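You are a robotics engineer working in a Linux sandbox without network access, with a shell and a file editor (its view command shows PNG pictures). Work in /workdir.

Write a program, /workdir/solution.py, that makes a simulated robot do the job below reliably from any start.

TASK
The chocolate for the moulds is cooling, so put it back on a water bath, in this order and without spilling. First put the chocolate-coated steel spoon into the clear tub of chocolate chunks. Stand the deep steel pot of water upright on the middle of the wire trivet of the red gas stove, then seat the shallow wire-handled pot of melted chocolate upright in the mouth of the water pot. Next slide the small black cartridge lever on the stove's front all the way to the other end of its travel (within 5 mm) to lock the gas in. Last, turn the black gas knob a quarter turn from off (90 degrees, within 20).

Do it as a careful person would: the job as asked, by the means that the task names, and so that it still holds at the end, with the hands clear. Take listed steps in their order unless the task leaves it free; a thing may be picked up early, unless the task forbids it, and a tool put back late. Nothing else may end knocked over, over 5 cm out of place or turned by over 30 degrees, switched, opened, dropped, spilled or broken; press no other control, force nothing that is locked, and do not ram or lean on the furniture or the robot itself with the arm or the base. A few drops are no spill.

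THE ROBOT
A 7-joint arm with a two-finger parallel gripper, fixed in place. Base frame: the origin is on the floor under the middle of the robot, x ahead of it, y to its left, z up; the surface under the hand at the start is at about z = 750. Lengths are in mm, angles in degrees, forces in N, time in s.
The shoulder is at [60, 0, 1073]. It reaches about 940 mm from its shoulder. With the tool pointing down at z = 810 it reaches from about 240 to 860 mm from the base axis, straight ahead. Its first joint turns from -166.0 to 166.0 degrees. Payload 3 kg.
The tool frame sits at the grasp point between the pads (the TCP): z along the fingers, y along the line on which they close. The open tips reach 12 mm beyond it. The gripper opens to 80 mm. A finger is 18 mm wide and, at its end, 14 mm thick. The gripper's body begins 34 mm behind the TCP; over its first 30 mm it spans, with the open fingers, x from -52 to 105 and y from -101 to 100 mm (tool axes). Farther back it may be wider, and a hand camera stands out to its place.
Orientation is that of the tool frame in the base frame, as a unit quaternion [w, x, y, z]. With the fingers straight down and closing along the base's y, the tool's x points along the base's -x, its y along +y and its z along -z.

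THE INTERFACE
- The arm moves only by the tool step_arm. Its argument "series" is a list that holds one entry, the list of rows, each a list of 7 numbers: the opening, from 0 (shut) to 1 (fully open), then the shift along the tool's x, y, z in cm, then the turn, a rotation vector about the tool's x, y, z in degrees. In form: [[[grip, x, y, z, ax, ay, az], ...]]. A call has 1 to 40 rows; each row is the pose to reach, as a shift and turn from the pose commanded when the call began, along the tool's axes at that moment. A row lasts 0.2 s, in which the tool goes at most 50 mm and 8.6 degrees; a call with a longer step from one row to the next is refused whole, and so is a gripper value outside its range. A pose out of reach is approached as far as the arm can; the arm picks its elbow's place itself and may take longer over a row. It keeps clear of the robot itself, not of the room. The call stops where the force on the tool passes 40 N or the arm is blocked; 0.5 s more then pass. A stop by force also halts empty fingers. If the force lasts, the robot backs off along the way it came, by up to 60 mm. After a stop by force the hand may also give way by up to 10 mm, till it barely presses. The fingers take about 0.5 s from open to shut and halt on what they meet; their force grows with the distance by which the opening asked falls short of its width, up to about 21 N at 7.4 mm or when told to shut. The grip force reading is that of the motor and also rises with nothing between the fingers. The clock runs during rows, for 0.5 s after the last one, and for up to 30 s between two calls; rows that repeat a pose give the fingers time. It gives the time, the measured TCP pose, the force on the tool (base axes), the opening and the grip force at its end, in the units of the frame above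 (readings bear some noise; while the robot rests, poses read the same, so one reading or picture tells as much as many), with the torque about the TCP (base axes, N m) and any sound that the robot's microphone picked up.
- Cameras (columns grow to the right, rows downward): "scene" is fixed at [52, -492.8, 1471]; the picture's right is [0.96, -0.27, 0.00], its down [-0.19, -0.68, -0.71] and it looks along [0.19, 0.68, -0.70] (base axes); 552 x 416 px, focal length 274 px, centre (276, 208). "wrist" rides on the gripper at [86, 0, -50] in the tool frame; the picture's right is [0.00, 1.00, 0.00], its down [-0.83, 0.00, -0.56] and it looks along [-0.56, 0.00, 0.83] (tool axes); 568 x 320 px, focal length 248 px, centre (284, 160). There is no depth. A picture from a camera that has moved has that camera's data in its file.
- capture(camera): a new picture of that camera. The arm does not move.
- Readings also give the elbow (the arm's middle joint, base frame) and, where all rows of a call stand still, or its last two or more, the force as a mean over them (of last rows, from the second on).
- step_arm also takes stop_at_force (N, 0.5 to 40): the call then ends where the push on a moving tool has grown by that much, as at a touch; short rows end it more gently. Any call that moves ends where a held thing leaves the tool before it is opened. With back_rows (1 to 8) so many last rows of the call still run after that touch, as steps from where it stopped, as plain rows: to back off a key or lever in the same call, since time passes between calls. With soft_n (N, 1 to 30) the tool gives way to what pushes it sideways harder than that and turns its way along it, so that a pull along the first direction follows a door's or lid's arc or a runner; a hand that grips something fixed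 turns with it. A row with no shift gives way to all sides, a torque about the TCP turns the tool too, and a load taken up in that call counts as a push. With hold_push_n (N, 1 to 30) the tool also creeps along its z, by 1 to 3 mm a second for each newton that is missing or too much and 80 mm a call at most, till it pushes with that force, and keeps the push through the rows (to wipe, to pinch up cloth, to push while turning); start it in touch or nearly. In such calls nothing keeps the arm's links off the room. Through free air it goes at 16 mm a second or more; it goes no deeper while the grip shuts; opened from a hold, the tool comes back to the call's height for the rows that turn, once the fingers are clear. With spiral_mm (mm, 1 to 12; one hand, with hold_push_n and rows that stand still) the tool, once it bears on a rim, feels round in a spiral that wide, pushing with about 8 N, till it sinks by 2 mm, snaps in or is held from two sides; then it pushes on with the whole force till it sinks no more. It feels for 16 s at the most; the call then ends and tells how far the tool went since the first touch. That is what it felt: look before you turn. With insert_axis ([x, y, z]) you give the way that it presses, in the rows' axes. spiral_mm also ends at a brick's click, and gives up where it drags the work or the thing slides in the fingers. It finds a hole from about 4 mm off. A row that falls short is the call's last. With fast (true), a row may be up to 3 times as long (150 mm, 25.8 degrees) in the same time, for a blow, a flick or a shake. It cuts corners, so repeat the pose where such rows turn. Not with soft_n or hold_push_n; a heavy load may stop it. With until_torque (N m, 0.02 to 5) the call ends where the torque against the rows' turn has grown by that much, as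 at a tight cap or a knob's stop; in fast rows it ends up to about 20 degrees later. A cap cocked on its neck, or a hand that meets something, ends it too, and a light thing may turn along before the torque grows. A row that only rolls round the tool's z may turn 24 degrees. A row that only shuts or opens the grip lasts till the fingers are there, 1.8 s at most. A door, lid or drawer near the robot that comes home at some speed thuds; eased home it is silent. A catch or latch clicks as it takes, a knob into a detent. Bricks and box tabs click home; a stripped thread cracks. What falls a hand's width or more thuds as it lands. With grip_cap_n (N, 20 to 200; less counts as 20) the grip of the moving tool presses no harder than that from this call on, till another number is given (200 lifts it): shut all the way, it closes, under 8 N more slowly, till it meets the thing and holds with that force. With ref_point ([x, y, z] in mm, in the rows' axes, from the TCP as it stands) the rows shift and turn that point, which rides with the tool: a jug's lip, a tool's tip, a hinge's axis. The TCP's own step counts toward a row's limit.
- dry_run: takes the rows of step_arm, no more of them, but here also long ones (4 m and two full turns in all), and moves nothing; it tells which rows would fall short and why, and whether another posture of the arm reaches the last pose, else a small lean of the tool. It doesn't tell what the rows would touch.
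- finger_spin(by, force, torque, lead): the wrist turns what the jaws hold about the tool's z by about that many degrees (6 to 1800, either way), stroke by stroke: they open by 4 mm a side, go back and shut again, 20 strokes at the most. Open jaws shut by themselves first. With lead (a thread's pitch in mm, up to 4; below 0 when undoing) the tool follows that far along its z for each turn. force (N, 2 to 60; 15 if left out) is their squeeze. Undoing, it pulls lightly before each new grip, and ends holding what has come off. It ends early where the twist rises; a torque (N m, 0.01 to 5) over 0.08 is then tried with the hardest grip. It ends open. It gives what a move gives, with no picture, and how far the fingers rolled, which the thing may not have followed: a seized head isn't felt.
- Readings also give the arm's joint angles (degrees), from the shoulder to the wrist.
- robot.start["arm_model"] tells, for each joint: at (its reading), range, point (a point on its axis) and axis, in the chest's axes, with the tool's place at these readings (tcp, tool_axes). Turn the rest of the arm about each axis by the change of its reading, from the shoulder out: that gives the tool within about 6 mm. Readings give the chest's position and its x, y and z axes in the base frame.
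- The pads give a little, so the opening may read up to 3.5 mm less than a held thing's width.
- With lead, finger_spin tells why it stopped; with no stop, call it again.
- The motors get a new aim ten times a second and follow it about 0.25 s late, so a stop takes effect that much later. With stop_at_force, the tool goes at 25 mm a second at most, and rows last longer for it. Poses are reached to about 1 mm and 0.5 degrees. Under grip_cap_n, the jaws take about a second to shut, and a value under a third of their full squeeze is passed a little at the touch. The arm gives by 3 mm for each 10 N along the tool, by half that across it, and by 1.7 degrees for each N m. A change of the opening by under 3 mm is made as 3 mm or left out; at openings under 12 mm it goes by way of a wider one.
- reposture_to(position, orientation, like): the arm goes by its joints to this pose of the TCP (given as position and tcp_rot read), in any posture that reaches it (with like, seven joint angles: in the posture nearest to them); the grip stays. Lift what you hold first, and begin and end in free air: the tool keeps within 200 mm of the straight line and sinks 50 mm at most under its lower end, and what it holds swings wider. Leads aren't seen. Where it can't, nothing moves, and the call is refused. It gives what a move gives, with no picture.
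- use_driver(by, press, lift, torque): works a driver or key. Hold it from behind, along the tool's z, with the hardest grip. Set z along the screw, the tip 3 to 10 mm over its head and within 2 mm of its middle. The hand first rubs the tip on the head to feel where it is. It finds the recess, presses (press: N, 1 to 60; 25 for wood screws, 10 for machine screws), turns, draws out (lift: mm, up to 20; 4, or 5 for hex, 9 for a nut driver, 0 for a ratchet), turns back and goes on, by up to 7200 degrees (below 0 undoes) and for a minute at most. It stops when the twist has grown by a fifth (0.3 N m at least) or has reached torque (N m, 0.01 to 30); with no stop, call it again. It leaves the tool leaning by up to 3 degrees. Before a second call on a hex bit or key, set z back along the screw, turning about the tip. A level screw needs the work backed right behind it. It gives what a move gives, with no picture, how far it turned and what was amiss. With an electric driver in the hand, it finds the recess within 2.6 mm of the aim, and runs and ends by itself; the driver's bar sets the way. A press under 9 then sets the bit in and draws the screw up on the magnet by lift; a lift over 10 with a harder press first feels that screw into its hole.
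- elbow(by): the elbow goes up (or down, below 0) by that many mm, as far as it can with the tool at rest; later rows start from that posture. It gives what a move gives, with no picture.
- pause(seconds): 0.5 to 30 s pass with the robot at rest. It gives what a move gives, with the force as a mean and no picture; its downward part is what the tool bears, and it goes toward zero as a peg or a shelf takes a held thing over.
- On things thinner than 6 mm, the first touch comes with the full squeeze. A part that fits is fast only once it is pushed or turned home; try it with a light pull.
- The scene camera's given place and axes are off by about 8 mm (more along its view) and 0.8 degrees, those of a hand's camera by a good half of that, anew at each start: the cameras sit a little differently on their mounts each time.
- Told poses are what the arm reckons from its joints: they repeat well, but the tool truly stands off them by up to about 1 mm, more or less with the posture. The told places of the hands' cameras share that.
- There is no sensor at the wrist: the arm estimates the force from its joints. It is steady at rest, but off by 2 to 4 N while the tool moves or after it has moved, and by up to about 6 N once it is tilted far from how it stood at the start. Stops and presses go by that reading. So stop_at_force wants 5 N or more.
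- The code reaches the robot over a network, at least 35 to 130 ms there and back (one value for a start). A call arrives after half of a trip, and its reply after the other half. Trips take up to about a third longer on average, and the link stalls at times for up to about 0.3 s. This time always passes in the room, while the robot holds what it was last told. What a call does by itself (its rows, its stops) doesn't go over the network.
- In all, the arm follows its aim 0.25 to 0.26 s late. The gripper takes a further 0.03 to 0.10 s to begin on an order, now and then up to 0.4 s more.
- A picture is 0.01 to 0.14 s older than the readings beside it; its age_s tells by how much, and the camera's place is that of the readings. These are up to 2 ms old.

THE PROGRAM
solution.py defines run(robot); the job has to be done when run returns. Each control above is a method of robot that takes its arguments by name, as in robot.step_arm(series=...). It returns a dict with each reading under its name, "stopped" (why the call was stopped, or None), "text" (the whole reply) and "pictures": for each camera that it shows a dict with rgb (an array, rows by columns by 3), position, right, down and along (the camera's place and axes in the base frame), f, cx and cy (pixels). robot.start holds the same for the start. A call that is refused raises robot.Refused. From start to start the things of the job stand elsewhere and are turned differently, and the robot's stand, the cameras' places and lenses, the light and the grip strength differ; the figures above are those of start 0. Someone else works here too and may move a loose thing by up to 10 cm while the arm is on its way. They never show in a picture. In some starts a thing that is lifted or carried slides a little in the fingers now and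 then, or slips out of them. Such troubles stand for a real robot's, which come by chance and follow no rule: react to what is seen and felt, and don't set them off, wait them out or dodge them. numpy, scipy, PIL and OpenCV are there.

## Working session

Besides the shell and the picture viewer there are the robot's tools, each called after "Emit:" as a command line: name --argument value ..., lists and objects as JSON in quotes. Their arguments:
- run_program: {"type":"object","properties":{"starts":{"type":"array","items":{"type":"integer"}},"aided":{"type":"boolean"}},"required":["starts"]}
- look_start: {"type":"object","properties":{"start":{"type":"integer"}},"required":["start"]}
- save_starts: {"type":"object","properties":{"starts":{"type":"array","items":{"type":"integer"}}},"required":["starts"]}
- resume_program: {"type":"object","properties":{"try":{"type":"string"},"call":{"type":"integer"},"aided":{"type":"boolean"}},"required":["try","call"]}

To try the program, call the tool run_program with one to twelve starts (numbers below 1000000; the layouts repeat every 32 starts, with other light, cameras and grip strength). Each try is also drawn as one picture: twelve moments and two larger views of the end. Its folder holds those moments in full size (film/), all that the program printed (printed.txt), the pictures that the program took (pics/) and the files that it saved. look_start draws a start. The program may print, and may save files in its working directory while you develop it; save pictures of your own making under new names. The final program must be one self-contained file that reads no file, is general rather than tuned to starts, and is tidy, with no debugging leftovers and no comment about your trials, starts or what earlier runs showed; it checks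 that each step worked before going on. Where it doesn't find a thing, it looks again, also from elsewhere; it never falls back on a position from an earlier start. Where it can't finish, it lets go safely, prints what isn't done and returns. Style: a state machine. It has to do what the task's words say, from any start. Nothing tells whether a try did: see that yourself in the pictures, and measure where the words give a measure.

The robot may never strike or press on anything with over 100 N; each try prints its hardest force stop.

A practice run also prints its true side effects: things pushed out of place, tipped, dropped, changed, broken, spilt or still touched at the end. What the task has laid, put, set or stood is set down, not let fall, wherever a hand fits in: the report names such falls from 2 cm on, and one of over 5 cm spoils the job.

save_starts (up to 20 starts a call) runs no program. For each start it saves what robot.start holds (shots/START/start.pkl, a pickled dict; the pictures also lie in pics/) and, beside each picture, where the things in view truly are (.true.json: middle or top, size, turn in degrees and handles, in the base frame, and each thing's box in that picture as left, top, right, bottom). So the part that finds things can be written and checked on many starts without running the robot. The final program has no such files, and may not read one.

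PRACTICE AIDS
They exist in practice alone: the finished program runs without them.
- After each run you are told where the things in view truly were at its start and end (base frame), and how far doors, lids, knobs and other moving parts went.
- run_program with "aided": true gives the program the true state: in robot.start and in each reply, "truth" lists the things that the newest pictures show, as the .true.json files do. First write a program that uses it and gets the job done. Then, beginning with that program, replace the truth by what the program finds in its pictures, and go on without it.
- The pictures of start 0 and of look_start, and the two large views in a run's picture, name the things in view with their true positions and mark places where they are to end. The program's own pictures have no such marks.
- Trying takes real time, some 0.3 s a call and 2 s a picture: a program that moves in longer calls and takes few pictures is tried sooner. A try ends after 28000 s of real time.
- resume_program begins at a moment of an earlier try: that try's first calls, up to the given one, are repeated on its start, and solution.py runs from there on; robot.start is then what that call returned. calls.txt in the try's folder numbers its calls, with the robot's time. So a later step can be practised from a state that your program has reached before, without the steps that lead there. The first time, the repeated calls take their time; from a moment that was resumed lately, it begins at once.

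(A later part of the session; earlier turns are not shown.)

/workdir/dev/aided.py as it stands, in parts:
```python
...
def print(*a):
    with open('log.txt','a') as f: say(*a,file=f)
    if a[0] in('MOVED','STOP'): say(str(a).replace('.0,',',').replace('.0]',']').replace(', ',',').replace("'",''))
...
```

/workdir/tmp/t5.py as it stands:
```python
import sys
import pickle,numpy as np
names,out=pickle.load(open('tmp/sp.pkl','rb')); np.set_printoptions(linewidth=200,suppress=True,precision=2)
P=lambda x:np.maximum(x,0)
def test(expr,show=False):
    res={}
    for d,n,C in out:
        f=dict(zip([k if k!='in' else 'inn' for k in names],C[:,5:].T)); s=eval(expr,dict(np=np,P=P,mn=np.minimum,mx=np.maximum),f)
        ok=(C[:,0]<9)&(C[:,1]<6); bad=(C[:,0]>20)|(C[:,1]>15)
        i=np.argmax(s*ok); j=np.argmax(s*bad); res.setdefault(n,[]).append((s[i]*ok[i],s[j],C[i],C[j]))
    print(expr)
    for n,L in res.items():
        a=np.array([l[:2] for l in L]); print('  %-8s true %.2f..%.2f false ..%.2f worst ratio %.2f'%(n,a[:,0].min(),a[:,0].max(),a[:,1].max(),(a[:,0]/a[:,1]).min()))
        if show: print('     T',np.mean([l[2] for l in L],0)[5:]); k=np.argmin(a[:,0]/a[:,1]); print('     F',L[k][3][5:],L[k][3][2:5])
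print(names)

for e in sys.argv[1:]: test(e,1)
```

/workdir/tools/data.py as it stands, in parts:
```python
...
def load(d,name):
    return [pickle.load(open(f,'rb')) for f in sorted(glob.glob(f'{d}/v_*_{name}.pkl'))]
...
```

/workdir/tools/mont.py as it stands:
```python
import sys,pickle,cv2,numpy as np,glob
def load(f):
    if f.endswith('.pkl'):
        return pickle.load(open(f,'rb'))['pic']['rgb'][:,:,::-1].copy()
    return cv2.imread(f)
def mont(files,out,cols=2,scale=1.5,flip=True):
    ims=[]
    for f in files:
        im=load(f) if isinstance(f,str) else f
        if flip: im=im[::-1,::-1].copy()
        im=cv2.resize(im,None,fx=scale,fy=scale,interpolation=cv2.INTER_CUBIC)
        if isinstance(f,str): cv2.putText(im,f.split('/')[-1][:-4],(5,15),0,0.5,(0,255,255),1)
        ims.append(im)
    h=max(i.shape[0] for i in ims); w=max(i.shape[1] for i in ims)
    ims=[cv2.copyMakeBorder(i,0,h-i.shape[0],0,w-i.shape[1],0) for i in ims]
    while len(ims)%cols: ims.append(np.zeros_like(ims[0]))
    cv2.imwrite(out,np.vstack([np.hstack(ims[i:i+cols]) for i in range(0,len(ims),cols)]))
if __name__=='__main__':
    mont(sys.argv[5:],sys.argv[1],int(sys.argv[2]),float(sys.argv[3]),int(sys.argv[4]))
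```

View /workdir/tmp/m.png

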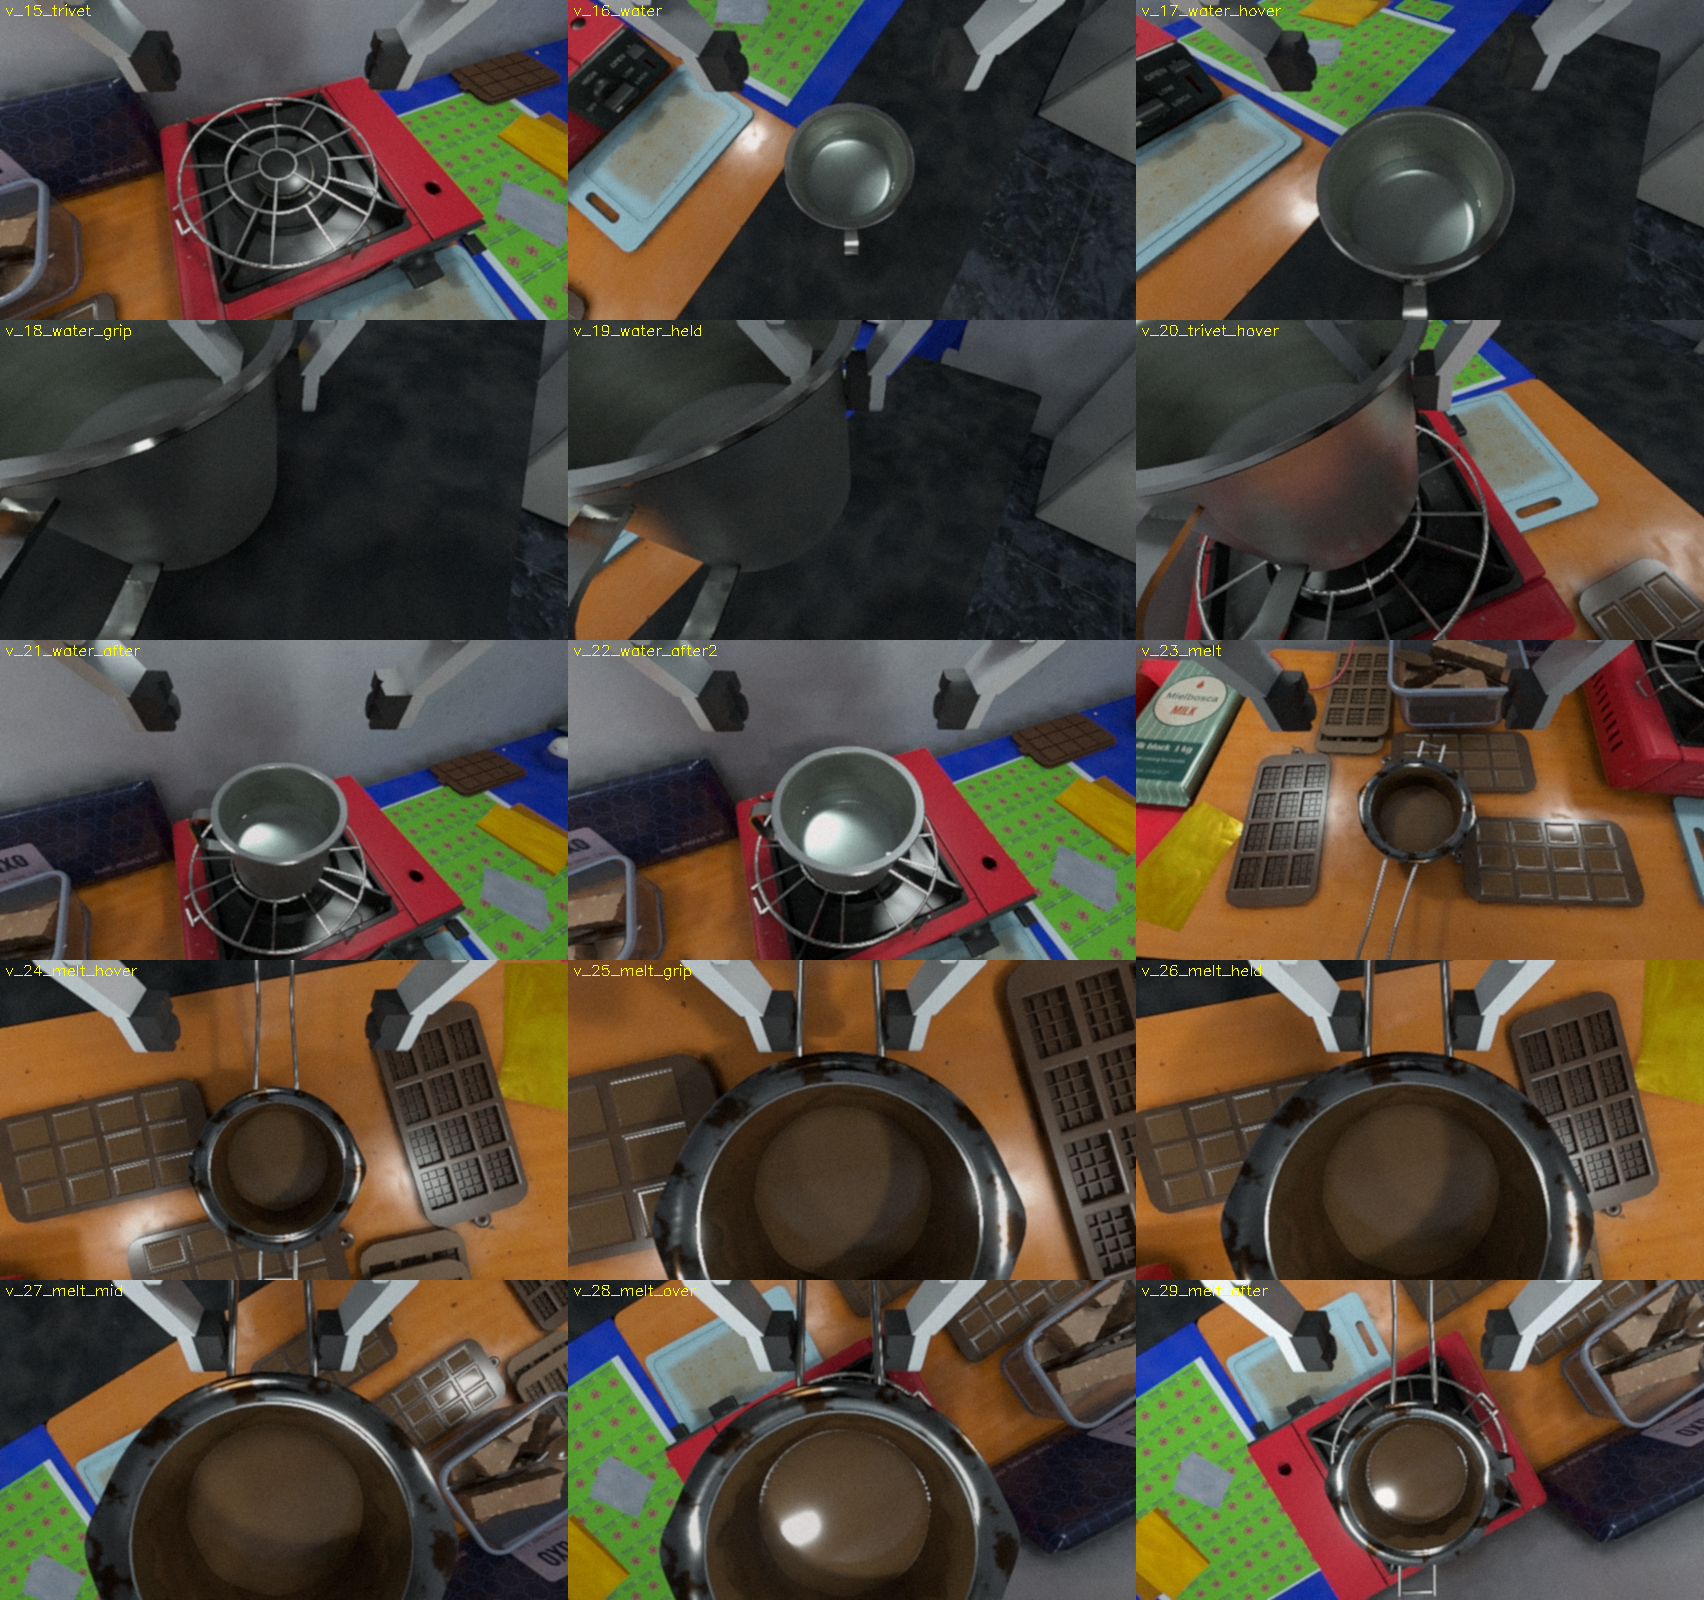

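```bash
cd /workdir && python3 tools/mont.py tmp/m.png 3 1.0 1 runs/013_start1018/v_3[0134]*.pkl runs/013_start109/v_3[134]*.pkl runs/013_start614/v_3[134]*.pkl runs/013_start917/v_3[14]*.pkl; cat runs/013_start1018/log.txt | cut -c1-230
```

```text
scene cam [ 399.9 -643.8 1470. ]
sp down   t 31.4 p [627.2,-220.7,774] f [1.8,-1.1,0.2] gap 26.3 gf 0.0 q [-46,41,20,126,-16,-9,-108] | [[628,-201,764],-89,1]
sp shut   t 33.0 p [627.2,-220.7,773.9] f [1.7,-0.9,0.3] gap 1.9 gf 32.4 q [-46,41,20,126,-16,-9,-108] | [[623,-202,769],-82,63]
sp up     t 37.2 p [626.9,-220.6,930.4] f [1,-0.5,-0.9] gap 1.9 gf 31.3 q [-69,22,45,132,-12,8,-109] | [[623,-201,925],-82,63]
extra 0 608.06393615769
extra 0 608.06393615769
tub over  t 42.8 p [833.7,27.4,872.9] f [2.3,0.1,0.4] gap 1.9 gf 31.9 q [-3,45,5,91,-32,20,-47] | [[835,47,867],-97,63]
tub down  t 46.3 p [833.8,28.2,846.4] f [1.3,-0.6,3.6] gap 1.9 gf 32.1 q [-3,48,4,90,-32,18,-47] | [[835,48,841],-97,63]
tub open  t 48.3 p [834.2,28.2,850.7] f [1.5,-1.9,6.9] gap 21.1 gf 0.1 q [-3,47,4,90,-32,18,-47] | [[835,47,825],-92,18] | [[864,27,822],-81,8]
SHORT [834.  28. 911.] [832.8  29.1 902.9] [-3.8, 41.4, 6.5, 91.9, -30.6, 22.2, -49.4]
tub up    t 50.5 p [832.8,29.1,902.9] f [0,-0.8,-0.8] gap 21.8 gf 0.0 q [-4,41,6,92,-31,22,-49] | [[835,47,825],-92,17]
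spoon end t 54.6 p [770.6,41.4,997.7] f [1.3,0.1,0.2] gap 79.5 gf 0.1 q [-1,30,5,88,-3,57,2] | [[835,47,825],-92,17] | [[844,46,794],-85,0]
SHORT [859.  47. 955.] [819.9  44.  973.3] [1.6, 59.7, 4.5, 38.1, -3.6, 91.2, 1.2]
wp down   t 69.1 p [316.4,-509.5,823] f [1.3,-0.5,0.4] gap 43.7 gf 0.0 q [-45,28,-18,122,16,32,-18] | [[354,-462,797],34,0]
wp shut   t 70.9 p [316.7,-509.3,824.7] f [1.6,0.4,3.1] gap 5.2 gf 31.9 q [-46,28,-17,122,17,32,-19] | [[352,-463,797],34,0]
wp lift   t 73.1 p [316.4,-509.1,853] f [0.7,-0.7,-6] gap 4.4 gf 32.3 q [-43,24,-20,123,13,35,-16] | [[350,-464,821],34,5]
wp up     t 75.9 p [315.8,-509.3,974.3] f [1.2,1,-5.1] gap 4.4 gf 32.3 q [-41,11,-23,121,6,49,-11] | [[350,-464,943],34,4]
wp over   t 83.1 p [755.1,-276.7,973.3] f [1.1,0.6,-5.2] gap 4.4 gf 32.1 q [-11,40,-15,76,12,61,84] | [[813,-279,945],-21,1]
wp set    t 86.6 p [755.3,-278.9,939.6] f [2.2,-0.1,-3.2] gap 4.4 gf 32.2 q [-11,42,-15,78,12,57,84] TOUCH | [[813,-282,912],-22,0]
wp end    t 90.3 p [755.6,-278.7,1009.2] f [0.6,-0.3,-0.9] gap 44.4 gf 0.0 q [-10,39,-16,73,11,65,85] | [[813,-282,912],-22,0] | [[806,-299,865],-90]
SHORT [ 801. -297. 1068.] [ 777.5 -287.  1076.9] [-21.0, 56.8, -2.6, 29.4, 2.3, 94.5, -0.7]
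mp down   t 114.3 p [546.6,100,803.8] f [2.5,-0.4,0.2] gap 62.2 gf 0.0 q [-3,22,11,135,-131,18,-36] | [[587,93,784],-100,2]
mp shut   t 116.1 p [546.4,99.9,803.7] f [1.7,0,-1.1] gap 35.5 gf 31.8 q [-3,22,12,135,-132,18,-35] | [[587,93,784],-100,3]
mp lift   t 118.3 p [547,100.3,833.7] f [1.4,-0.3,-4.1] gap 35.5 gf 32.1 q [-2,17,12,138,-130,19,-36] | [[589,93,816],-100,6]
mp mid    t 125.5 p [604.6,-166.5,1035.4] f [0.7,-0.6,-3.7] gap 35.5 gf 32.2 q [-14,-2,-8,139,-52,7,-122] | [[641,-188,1018],-120,6]
mp over   t 128.5 p [734.2,-257.5,1034.8] f [0.4,-0.3,-2.2] gap 35.1 gf 32.4 q [-23,20,0,111,-26,11,-148] | [[773,-280,1015],-120,5] | [[813,-282,912],-22,0]
mp set    t 134.4 p [734.6,-257.2,968] f [0.2,-0.4,-2.1] gap 35.1 gf 32.3 q [-18,27,-7,112,-33,3,-141] TOUCH | [[774,-279,948],-119,5] | [[813,-282,912],-22,0]
mp open   t 136.0 p [734.4,-257.9,968.2] f [0.4,-1.1,0.5] gap 62.2 gf 0.1 q [-18,27,-6,112,-33,3,-141] | [[774,-279,948],-119,4]
mp end    t 138.6 p [734.6,-257.9,1057.8] f [0,-1.4,-1.8] gap 62.2 gf 0.1 q [-25,18,3,111,-26,13,-150] | [[773,-279,947],-119,1] | [[813,-282,912],-22,0]
SHORT [ 691. -435.  934.] [ 658.9 -435.4  948.6] [-29.6, 67.2, -11.4, 28.3, -0.4, 100.9, -34.7]
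panel     t 154.9 p [608,-435.6,855.5] f [2.1,-0.7,-1.2] gap 79.9 gf 0.1 q [-58,38,22,108,44,13,-84]
lever     t 159.8 p [657.9,-463.6,802.6] f [-0.6,2.8,9.3] gap 0.0 gf 24.9 q [-53,52,18,91,39,15,-80] | [[669,-463,784],34] | [[669,-407,798],0]
SHORT [ 654. -463.  848.] [ 654.3 -462.3  842.4] [-51.8, 46.2, 16.2, 94.4, 37.8, 17.7, -76.2]
knob      t 166.3 p [651.1,-386.3,801] f [1.7,-3.6,0.2] gap 56.2 gf 1.0 q [-54,47,25,104,44,5,-82] | [[669,-463,784],34] | [[669,-407,798],74.3]
pinch     t 170.2 p [651.1,-406.9,799.6] f [-0.5,-1.5,0.1] gap 8.9 gf 31.9 q [-53,48,23,101,44,8,-84] | [[669,-463,784],34] | [[669,-407,798],90]
end       t 176.7 p [501.6,-407.3,999] f [1.8,0.4,-0.5] gap 79.9 gf 0.1 q [-37,13,-6,112,2,55,-44] | [[669,-463,784],34] | [[669,-407,798],90]
```

View /workdir/tmp/m.png

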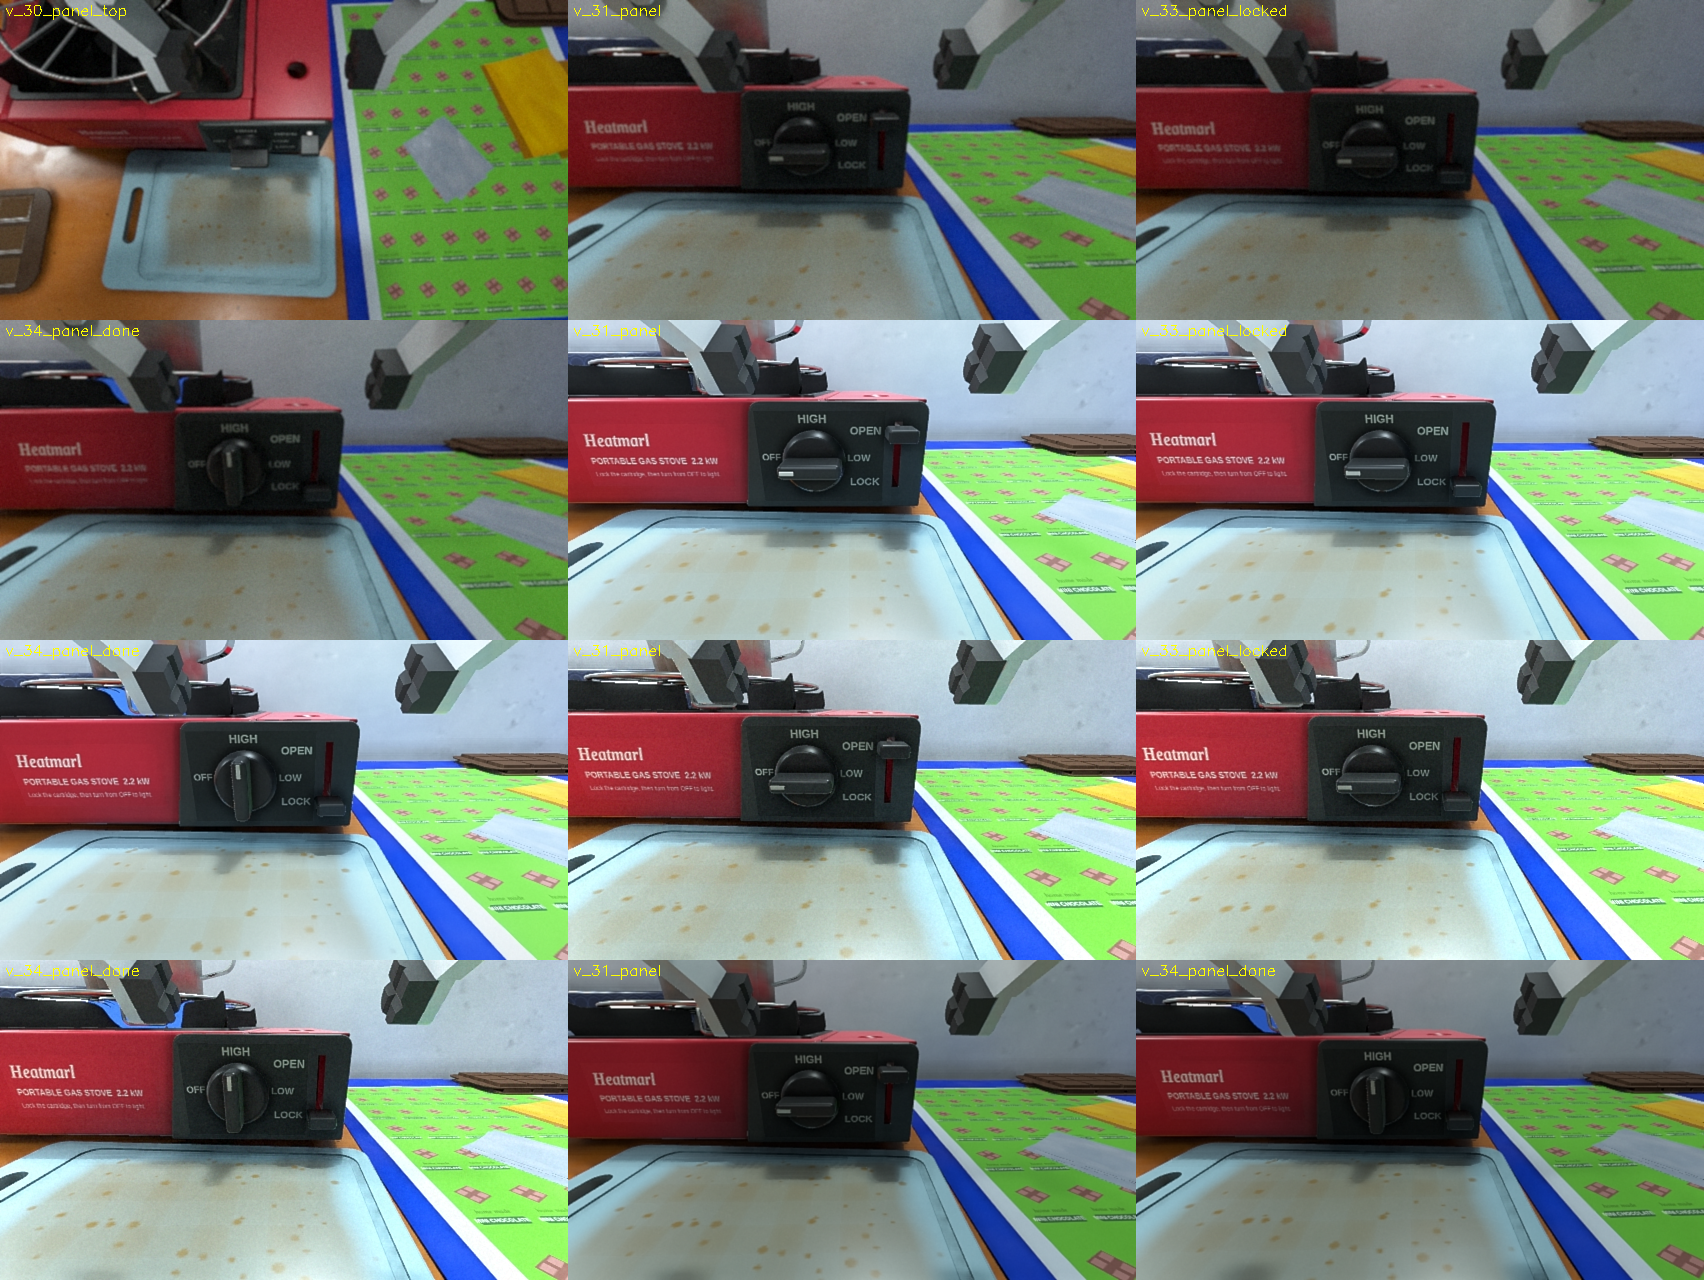

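```bash
cd /workdir && python3 tmp/t5.py 'np.cbrt(P(hand)*P(bowl+diag)/2*P(th-tf))*mn(1.3*brown,1)*(1-.25*fb1-.25*fb2)' 'np.cbrt(P(hand)*P(bowl+diag)/2*P(th-tf))*mn(1.3*brown,1)*(1-.25*fb1-.25*fb2)*(1-te)' 'np.cbrt(P(hand)*P(bowl+diag)/2*P(th-tf-te/2))*mn(1.3*brown,1)*(1-.25*fb1-.25*fb2)'  'np.cbrt(P(hand)*P(bowl+diag)/2*P(th-tf-te/3))*mn(1.3*brown,1)*(1-.25*fb1-.25*fb2)' 'np.cbrt(P(hand)*P(bowl/3+2*diag/3)*P(th-tf-te/3))*mn(1.3*brown,1)*(1-.25*fb1-.25*fb2)' 'np.cbrt(P(hand)*P(diag)*P(th-tf-te/3))*mn(1.3*brown,1)' | grep -v '^     T'
```

```text
['hand', 'flank', 'bowl', 'diag', 'bowl_e', 'diag_e', 'in', 'out', 'brown', 'fb1', 'fb2', 'hb', 'th', 'tf', 'te', 'ti']
np.cbrt(P(hand)*P(bowl+diag)/2*P(th-tf))*mn(1.3*brown,1)*(1-.25*fb1-.25*fb2)
  survey   true 0.25..0.37 false ..0.23 worst ratio 1.49
     F [ 0.22 -0.02  0.24  0.13  0.21  0.13  0.27  0.14  1.    0.12  0.51  0.15  0.28  0.08  0.01  0.13] [ 226.  382. -168.]
  spoon    true 0.28..0.37 false ..0.28 worst ratio 1.23
     F [ 0.39  0.14  0.26  0.21  0.23  0.16  0.03 -0.02  0.93  0.07  0.    0.32  0.54  0.29  0.01  0.27] [  2. -20.  96.]
  spoon2   true 0.32..0.44 false ..0.29 worst ratio 1.31
     F [0.42 0.08 0.33 0.22 0.32 0.23 0.09 0.1  1.   0.   1.   0.66 0.37 0.06 0.27 0.15] [-82. 126.  87.]
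  spoon_hover true 0.31..0.44 false ..0.27 worst ratio 1.15
     F [ 0.42  0.02  0.2   0.3   0.18  0.29 -0.01 -0.03  0.85  0.    0.    0.    0.27  0.08  0.13  0.29] [142. 146.  93.]
  spoon+spoon2 true 0.30..0.40 false ..0.29 worst ratio 1.30
     F [0.37 0.07 0.33 0.19 0.29 0.16 0.04 0.13 1.   1.   0.01 0.65 0.36 0.06 0.36 0.09] [-82. 102. -84.]
np.cbrt(P(hand)*P(bowl+diag)/2*P(th-tf))*mn(1.3*brown,1)*(1-.25*fb1-.25*fb2)*(1-te)
  survey   true 0.25..0.36 false ..0.22 worst ratio 1.51
     F [ 0.22 -0.02  0.24  0.13  0.21  0.13  0.27  0.14  1.    0.12  0.51  0.15  0.28  0.08  0.01  0.13] [ 226.  382. -168.]
  spoon    true 0.28..0.36 false ..0.28 worst ratio 1.11
     F [ 0.39  0.14  0.26  0.21  0.23  0.16  0.03 -0.02  0.93  0.07  0.    0.32  0.54  0.29  0.01  0.27] [  2. -20.  96.]
  spoon2   true 0.32..0.43 false ..0.29 worst ratio 1.37
     F [ 0.41  0.05  0.29  0.15  0.29  0.16 -0.03  0.03  0.93  0.11  0.04  0.33  0.52  0.26  0.01  0.24] [  0. -22.  93.]
  spoon_hover true 0.31..0.42 false ..0.26 worst ratio 1.30
     F [ 0.42  0.02  0.2   0.3   0.18  0.29 -0.01 -0.03  0.85  0.    0.    0.    0.27  0.08  0.13  0.29] [142. 146.  93.]
  spoon+spoon2 true 0.30..0.39 false ..0.28 worst ratio 1.26
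     F [ 0.37  0.1   0.27  0.19  0.25  0.16  0.02 -0.    0.92  0.09  0.02  0.33  0.55  0.29  0.02  0.24] [  2. -20.  96.]
np.cbrt(P(hand)*P(bowl+diag)/2*P(th-tf-te/2))*mn(1.3*brown,1)*(1-.25*fb1-.25*fb2)
  survey   true 0.25..0.36 false ..0.22 worst ratio 1.50
     F [ 0.22 -0.02  0.24  0.13  0.21  0.13  0.27  0.14  1.    0.12  0.51  0.15  0.28  0.08  0.01  0.13] [ 226.  382. -168.]
  spoon    true 0.28..0.36 false ..0.28 worst ratio 1.17
     F [ 0.39  0.14  0.26  0.21  0.23  0.16  0.03 -0.02  0.93  0.07  0.    0.32  0.54  0.29  0.01  0.27] [  2. -20.  96.]
  spoon2   true 0.32..0.44 false ..0.29 worst ratio 1.36
     F [0.45 0.08 0.37 0.21 0.34 0.18 0.04 0.14 1.   1.   0.   0.56 0.39 0.05 0.03 0.09] [-84.  98. -81.]
  spoon_hover true 0.31..0.43 false ..0.26 worst ratio 1.30
     F [ 0.42  0.02  0.2   0.3   0.18  0.29 -0.01 -0.03  0.85  0.    0.    0.    0.27  0.08  0.13  0.29] [142. 146.  93.]
  spoon+spoon2 true 0.30..0.40 false ..0.28 worst ratio 1.30
     F [ 0.37  0.1   0.27  0.19  0.25  0.16  0.02 -0.    0.92  0.09  0.02  0.33  0.55  0.29  0.02  0.24] [  2. -20.  96.]
np.cbrt(P(hand)*P(bowl+diag)/2*P(th-tf-te/3))*mn(1.3*brown,1)*(1-.25*fb1-.25*fb2)
  survey   true 0.25..0.37 false ..0.23 worst ratio 1.50
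     F [ 0.22 -0.02  0.24  0.13  0.21  0.13  0.27  0.14  1.    0.12  0.51  0.15  0.28  0.08  0.01  0.13] [ 226.  382. -168.]
  spoon    true 0.28..0.36 false ..0.28 worst ratio 1.19
     F [ 0.39  0.14  0.26  0.21  0.23  0.16  0.03 -0.02  0.93  0.07  0.    0.32  0.54  0.29  0.01  0.27] [  2. -20.  96.]
  spoon2   true 0.32..0.44 false ..0.29 worst ratio 1.37
     F [0.45 0.08 0.37 0.21 0.34 0.18 0.04 0.14 1.   1.   0.   0.56 0.39 0.05 0.03 0.09] [-84.  98. -81.]
  spoon_hover true 0.31..0.43 false ..0.26 worst ratio 1.24
     F [ 0.42  0.02  0.2   0.3   0.18  0.29 -0.01 -0.03  0.85  0.    0.    0.    0.27  0.08  0.13  0.29] [142. 146.  93.]
  spoon+spoon2 true 0.30..0.40 false ..0.28 worst ratio 1.32
     F [ 0.37  0.1   0.27  0.19  0.25  0.16  0.02 -0.    0.92  0.09  0.02  0.33  0.55  0.29  0.02  0.24] [  2. -20.  96.]
np.cbrt(P(hand)*P(bowl/3+2*diag/3)*P(th-tf-te/3))*mn(1.3*brown,1)*(1-.25*fb1-.25*fb2)
  survey   true 0.25..0.37 false ..0.23 worst ratio 1.55
     F [ 0.22 -0.02  0.24  0.13  0.21  0.13  0.27  0.14  1.    0.12  0.51  0.15  0.28  0.08  0.01  0.13] [ 226.  382. -168.]
  spoon    true 0.27..0.36 false ..0.27 worst ratio 1.19
     F [ 0.39  0.14  0.26  0.21  0.23  0.16  0.03 -0.02  0.93  0.07  0.    0.32  0.54  0.29  0.01  0.27] [  2. -20.  96.]
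  spoon2   true 0.32..0.44 false ..0.28 worst ratio 1.41
     F [0.37 0.06 0.39 0.26 0.36 0.24 0.05 0.13 1.   1.   0.04 0.72 0.33 0.05 0.05 0.07] [-82.  96. -81.]
  spoon_hover true 0.31..0.43 false ..0.26 worst ratio 1.21
     F [ 0.42  0.02  0.2   0.3   0.18  0.29 -0.01 -0.03  0.85  0.    0.    0.    0.27  0.08  0.13  0.29] [142. 146.  93.]
  spoon+spoon2 true 0.30..0.39 false ..0.28 worst ratio 1.33
     F [ 0.37  0.1   0.27  0.19  0.25  0.16  0.02 -0.    0.92  0.09  0.02  0.33  0.55  0.29  0.02  0.24] [  2. -20.  96.]
np.cbrt(P(hand)*P(diag)*P(th-tf-te/3))*mn(1.3*brown,1)
  survey   true 0.26..0.39 false ..0.30 worst ratio 1.20
     F [0.28 0.06 0.17 0.1  0.17 0.1  0.   0.02 0.81 0.8  0.86 0.95 0.49 0.1  0.01 0.21] [114. 366. -87.]
  spoon    true 0.28..0.36 false ..0.27 worst ratio 1.12
     F [0.34 0.05 0.31 0.24 0.32 0.23 0.1  0.07 0.93 0.   1.   0.41 0.31 0.08 0.03 0.22] [-90. 126.  84.]
  spoon2   true 0.35..0.46 false ..0.33 worst ratio 1.18
     F [0.37 0.06 0.39 0.26 0.36 0.24 0.05 0.13 1.   1.   0.04 0.72 0.33 0.05 0.05 0.07] [-82.  96. -81.]
  spoon_hover true 0.34..0.44 false ..0.27 worst ratio 1.27
     F [ 0.42  0.02  0.2   0.3   0.18  0.29 -0.01 -0.03  0.85  0.    0.    0.    0.27  0.08  0.13  0.29] [142. 146.  93.]
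  spoon+spoon2 true 0.31..0.41 false ..0.27 worst ratio 1.27
     F [0.35 0.05 0.31 0.19 0.26 0.15 0.1  0.12 0.98 0.01 1.   0.6  0.28 0.06 0.02 0.14] [-84. 128.  84.]
```

```bash
cd /workdir && python3 tmp/t5.py 'np.cbrt(P(hand)*P(bowl/3+2*diag/3)*P(th-tf-te/3))*mn(1.3*brown,1)*(1-.25*fb1-.25*fb2)*(1-hb/3)' 'np.cbrt(P(hand-P(flank))*P(bowl/3+2*diag/3)*P(th-tf-te/3))*mn(1.3*brown,1)*(1-.3*fb1-.3*fb2)' 'np.cbrt(P(hand-P(flank))*P(bowl/3+2*diag/3-P(out)/2-P(inn)/2)*P(th-tf-te/3))*mn(1.3*brown,1)*(1-.3*fb1-.3*fb2)' 'np.cbrt(P(hand-P(flank))*P(bowl/3+2*diag/3)*P(th-tf-te/3))*brown*(1-.3*fb1-.3*fb2)'; python3 - <<'E'
import pickle,numpy as np
names,out=pickle.load(open('/workdir/tmp/sp.pkl','rb')); np.set_printoptions(linewidth=200,suppress=True,precision=2)
P=lambda x:np.maximum(x,0)
res={}
for d,n,C in out:
    f=dict(zip(names,C[:,5:].T)); s=np.cbrt(P(f['hand'])*P(f['bowl']/3+2*f['diag']/3)*P(f['th']-f['tf']-f['te']/3))*np.minimum(1.3*f['brown'],1)*(1-.25*f['fb1']-.25*f['fb2'])
    res.setdefault(n,[]).append(C[s.argmax(),2:5])
for n,L in res.items(): print(n,np.array(L).T)
E
```

```text
['hand', 'flank', 'bowl', 'diag', 'bowl_e', 'diag_e', 'in', 'out', 'brown', 'fb1', 'fb2', 'hb', 'th', 'tf', 'te', 'ti']
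np.cbrt(P(hand)*P(bowl/3+2*diag/3)*P(th-tf-te/3))*mn(1.3*brown,1)*(1-.25*fb1-.25*fb2)*(1-hb/3)
  survey   true 0.21..0.32 false ..0.19 worst ratio 1.35
     T [ 0.33  0.01  0.35  0.36  0.31  0.31 -0.03  0.13  0.92  0.16  0.03  0.43  0.53  0.21  0.01  0.22]
     F [ 0.22 -0.02  0.24  0.13  0.21  0.13  0.27  0.14  1.    0.12  0.51  0.15  0.28  0.08  0.01  0.13] [ 226.  382. -168.]
  spoon    true 0.24..0.31 false ..0.25 worst ratio 1.15
     T [ 0.51  0.13  0.28  0.21  0.29  0.2  -0.13  0.13  0.88  0.15  0.02  0.41  0.63  0.3   0.04  0.21]
     F [ 0.39  0.14  0.26  0.21  0.23  0.16  0.03 -0.02  0.93  0.07  0.    0.32  0.54  0.29  0.01  0.27] [  2. -20.  96.]
  spoon2   true 0.29..0.39 false ..0.26 worst ratio 1.40
     T [0.48 0.02 0.44 0.44 0.38 0.37 0.03 0.17 0.96 0.13 0.04 0.35 0.64 0.3  0.03 0.09]
     F [ 0.35  0.03  0.27  0.15  0.29  0.14 -0.04  0.02  0.9   0.13  0.    0.11  0.53  0.24  0.02  0.31] [  0. -24.  96.]
  spoon_hover true 0.27..0.37 false ..0.26 worst ratio 1.07
     T [0.51 0.07 0.51 0.49 0.42 0.38 0.04 0.16 1.   0.12 0.02 0.44 0.58 0.31 0.07 0.06]
     F [ 0.42  0.02  0.2   0.3   0.18  0.29 -0.01 -0.03  0.85  0.    0.    0.    0.27  0.08  0.13  0.29] [142. 146.  93.]
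  spoon+spoon2 true 0.27..0.34 false ..0.25 worst ratio 1.32
     T [ 0.49  0.07  0.35  0.33  0.32  0.28 -0.02  0.15  0.94  0.15  0.03  0.4   0.63  0.3   0.03  0.14]
     F [ 0.37  0.1   0.27  0.19  0.25  0.16  0.02 -0.    0.92  0.09  0.02  0.33  0.55  0.29  0.02  0.24] [  2. -20.  96.]
np.cbrt(P(hand-P(flank))*P(bowl/3+2*diag/3)*P(th-tf-te/3))*mn(1.3*brown,1)*(1-.3*fb1-.3*fb2)
  survey   true 0.24..0.36 false ..0.21 worst ratio 1.48
     T [ 0.33  0.    0.34  0.36  0.31  0.31 -0.02  0.13  0.93  0.15  0.03  0.44  0.53  0.21  0.01  0.22]
     F [ 0.26  0.01  0.12  0.1   0.1   0.11  0.08 -0.03  0.74  0.03  0.34  0.94  0.55  0.1   0.01  0.22] [126. 360. -84.]
  spoon    true 0.24..0.32 false ..0.24 worst ratio 1.24
     T [ 0.51  0.13  0.28  0.21  0.29  0.2  -0.13  0.13  0.88  0.15  0.02  0.41  0.63  0.3   0.04  0.21]
     F [ 0.39  0.14  0.26  0.21  0.23  0.16  0.03 -0.02  0.93  0.07  0.    0.32  0.54  0.29  0.01  0.27] [  2. -20.  96.]
  spoon2   true 0.31..0.44 false ..0.28 worst ratio 1.48
     T [0.48 0.02 0.44 0.45 0.39 0.37 0.03 0.18 0.96 0.14 0.04 0.38 0.64 0.29 0.03 0.09]
     F [ 0.4   0.03  0.24  0.14  0.22  0.12 -0.03  0.09  0.88  0.11  0.07  0.25  0.54  0.29  0.01  0.28] [  0. -22.  93.]
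  spoon_hover true 0.28..0.41 false ..0.26 worst ratio 1.13
     T [0.51 0.07 0.51 0.49 0.42 0.38 0.04 0.16 1.   0.12 0.02 0.44 0.58 0.31 0.07 0.06]
     F [ 0.42  0.02  0.2   0.3   0.18  0.29 -0.01 -0.03  0.85  0.    0.    0.    0.27  0.08  0.13  0.29] [142. 146.  93.]
  spoon+spoon2 true 0.27..0.37 false ..0.25 worst ratio 1.41
     T [ 0.49  0.07  0.35  0.33  0.32  0.28 -0.02  0.15  0.94  0.15  0.03  0.4   0.63  0.3   0.03  0.14]
     F [ 0.37  0.1   0.27  0.19  0.25  0.16  0.02 -0.    0.92  0.09  0.02  0.33  0.55  0.29  0.02  0.24] [  2. -20.  96.]
np.cbrt(P(hand-P(flank))*P(bowl/3+2*diag/3-P(out)/2-P(inn)/2)*P(th-tf-te/3))*mn(1.3*brown,1)*(1-.3*fb1-.3*fb2)
  survey   true 0.22..0.34 false ..0.20 worst ratio 1.62
     T [ 0.33  0.    0.34  0.36  0.31  0.31 -0.02  0.13  0.93  0.15  0.03  0.44  0.53  0.21  0.01  0.22]
     F [ 0.26  0.01  0.12  0.1   0.1   0.11  0.08 -0.03  0.74  0.03  0.34  0.94  0.55  0.1   0.01  0.22] [126. 360. -84.]
  spoon    true 0.21..0.30 false ..0.23 worst ratio 1.16
     T [ 0.51  0.13  0.28  0.21  0.29  0.2  -0.13  0.13  0.88  0.15  0.02  0.41  0.63  0.3   0.04  0.21]
     F [ 0.39  0.14  0.26  0.21  0.23  0.16  0.03 -0.02  0.93  0.07  0.    0.32  0.54  0.29  0.01  0.27] [  2. -20.  96.]
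  spoon2   true 0.29..0.41 false ..0.27 worst ratio 1.37
     T [0.49 0.02 0.43 0.44 0.38 0.37 0.03 0.15 0.95 0.14 0.04 0.37 0.64 0.3  0.03 0.1 ]
     F [ 0.41  0.05  0.29  0.15  0.29  0.16 -0.03  0.03  0.93  0.11  0.04  0.33  0.52  0.26  0.01  0.24] [  0. -22.  93.]
  spoon_hover true 0.26..0.38 false ..0.25 worst ratio 1.04
     T [0.51 0.07 0.51 0.49 0.42 0.38 0.04 0.16 1.   0.12 0.02 0.44 0.58 0.31 0.07 0.06]
     F [ 0.42  0.02  0.2   0.3   0.18  0.29 -0.01 -0.03  0.85  0.    0.    0.    0.27  0.08  0.13  0.29] [142. 146.  93.]
  spoon+spoon2 true 0.25..0.34 false ..0.24 worst ratio 1.30
     T [ 0.49  0.07  0.35  0.33  0.32  0.28 -0.02  0.15  0.94  0.15  0.03  0.4   0.63  0.3   0.03  0.14]
     F [ 0.37  0.1   0.27  0.19  0.25  0.16  0.02 -0.    0.92  0.09  0.02  0.33  0.55  0.29  0.02  0.24] [  2. -20.  96.]
np.cbrt(P(hand-P(flank))*P(bowl/3+2*diag/3)*P(th-tf-te/3))*brown*(1-.3*fb1-.3*fb2)
  survey   true 0.22..0.33 false ..0.20 worst ratio 1.43
     T [ 0.33  0.    0.34  0.36  0.31  0.31 -0.02  0.13  0.93  0.15  0.03  0.44  0.53  0.21  0.01  0.22]
     F [ 0.22 -0.02  0.24  0.13  0.21  0.13  0.27  0.14  1.    0.12  0.51  0.15  0.28  0.08  0.01  0.13] [ 226.  382. -168.]
  spoon    true 0.19..0.30 false ..0.22 worst ratio 1.09
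     T [ 0.51  0.13  0.28  0.21  0.29  0.2  -0.13  0.13  0.88  0.15  0.02  0.41  0.63  0.3   0.04  0.21]
     F [ 0.14 -0.02  0.43  0.27  0.4   0.24  0.1   0.15  1.    0.    0.02  0.04  0.14  0.02  0.    0.06] [-78. -20.  84.]
  spoon2   true 0.29..0.43 false ..0.25 worst ratio 1.46
     T [0.48 0.02 0.45 0.45 0.39 0.37 0.03 0.18 0.96 0.14 0.04 0.39 0.64 0.29 0.03 0.09]
     F [0.45 0.08 0.37 0.21 0.34 0.18 0.04 0.14 1.   1.   0.   0.56 0.39 0.05 0.03 0.09] [-84.  98. -81.]
  spoon_hover true 0.28..0.41 false ..0.23 worst ratio 1.29
     T [0.51 0.07 0.51 0.49 0.42 0.38 0.04 0.16 1.   0.12 0.02 0.44 0.58 0.31 0.07 0.06]
     F [ 0.39  0.    0.22  0.22  0.19  0.16 -0.03  0.05  0.94  0.    0.    0.    0.22  0.07  0.    0.3 ] [140. 140.  96.]
  spoon+spoon2 true 0.24..0.37 false ..0.23 worst ratio 1.41
     T [ 0.49  0.07  0.35  0.33  0.32  0.28 -0.02  0.16  0.94  0.15  0.03  0.4   0.63  0.3   0.03  0.13]
     F [0.35 0.05 0.31 0.19 0.26 0.15 0.1  0.12 0.98 0.01 1.   0.6  0.28 0.06 0.02 0.14] [-84. 128.  84.]
survey [[-2.  0.  4.  4.  0.  4.  2. -2.  2.  0.  2.  4.]
 [ 2.  2. -2.  0.  2. -2. -2.  2.  2. -4.  0.  0.]
 [90. 93. 90. 93. 90. 93. 90. 93. 93. 93. 90. 93.]]
spoon [[ 0.  2.  2.  2.  0.  2.  2.  0.  2.  4.  2.  2.]
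 [ 2.  2.  2.  2.  4.  2.  0.  2.  4.  2.  2.  2.]
 [93. 93. 93. 93. 90. 93. 93. 93. 93. 93. 93. 93.]]
spoon2 [[ 0.  2.  2.  2.  0.  2.  2.  0.  0.  2.  2.  2.]
 [-4. -2. -2.  0. -2. -2. -2. -2.  0. -2.  0.  0.]
 [93. 93. 93. 93. 93. 93. 93. 93. 90. 93. 93. 93.]]
spoon_hover [[ 0.  0.  0.  0.  0.  2.  0.  0.  0.  2.  2.  0.]
 [-4. -2. -2.  0. -2.  0.  0. -4. -2. -2. -2.  0.]
 [93. 93. 93. 93. 93. 93. 93. 93. 93. 93. 93. 93.]]
spoon+spoon2 [[ 0.  2.  2.  2.  0.  2.  2.  0.  0.  2.  2.  2.]
 [-2.  2.  0.  0.  4.  0. -2. -2.  0. -2.  0.  0.]
 [93. 93. 93. 93. 90. 93. 93. 93. 90. 93. 93. 93.]]
```

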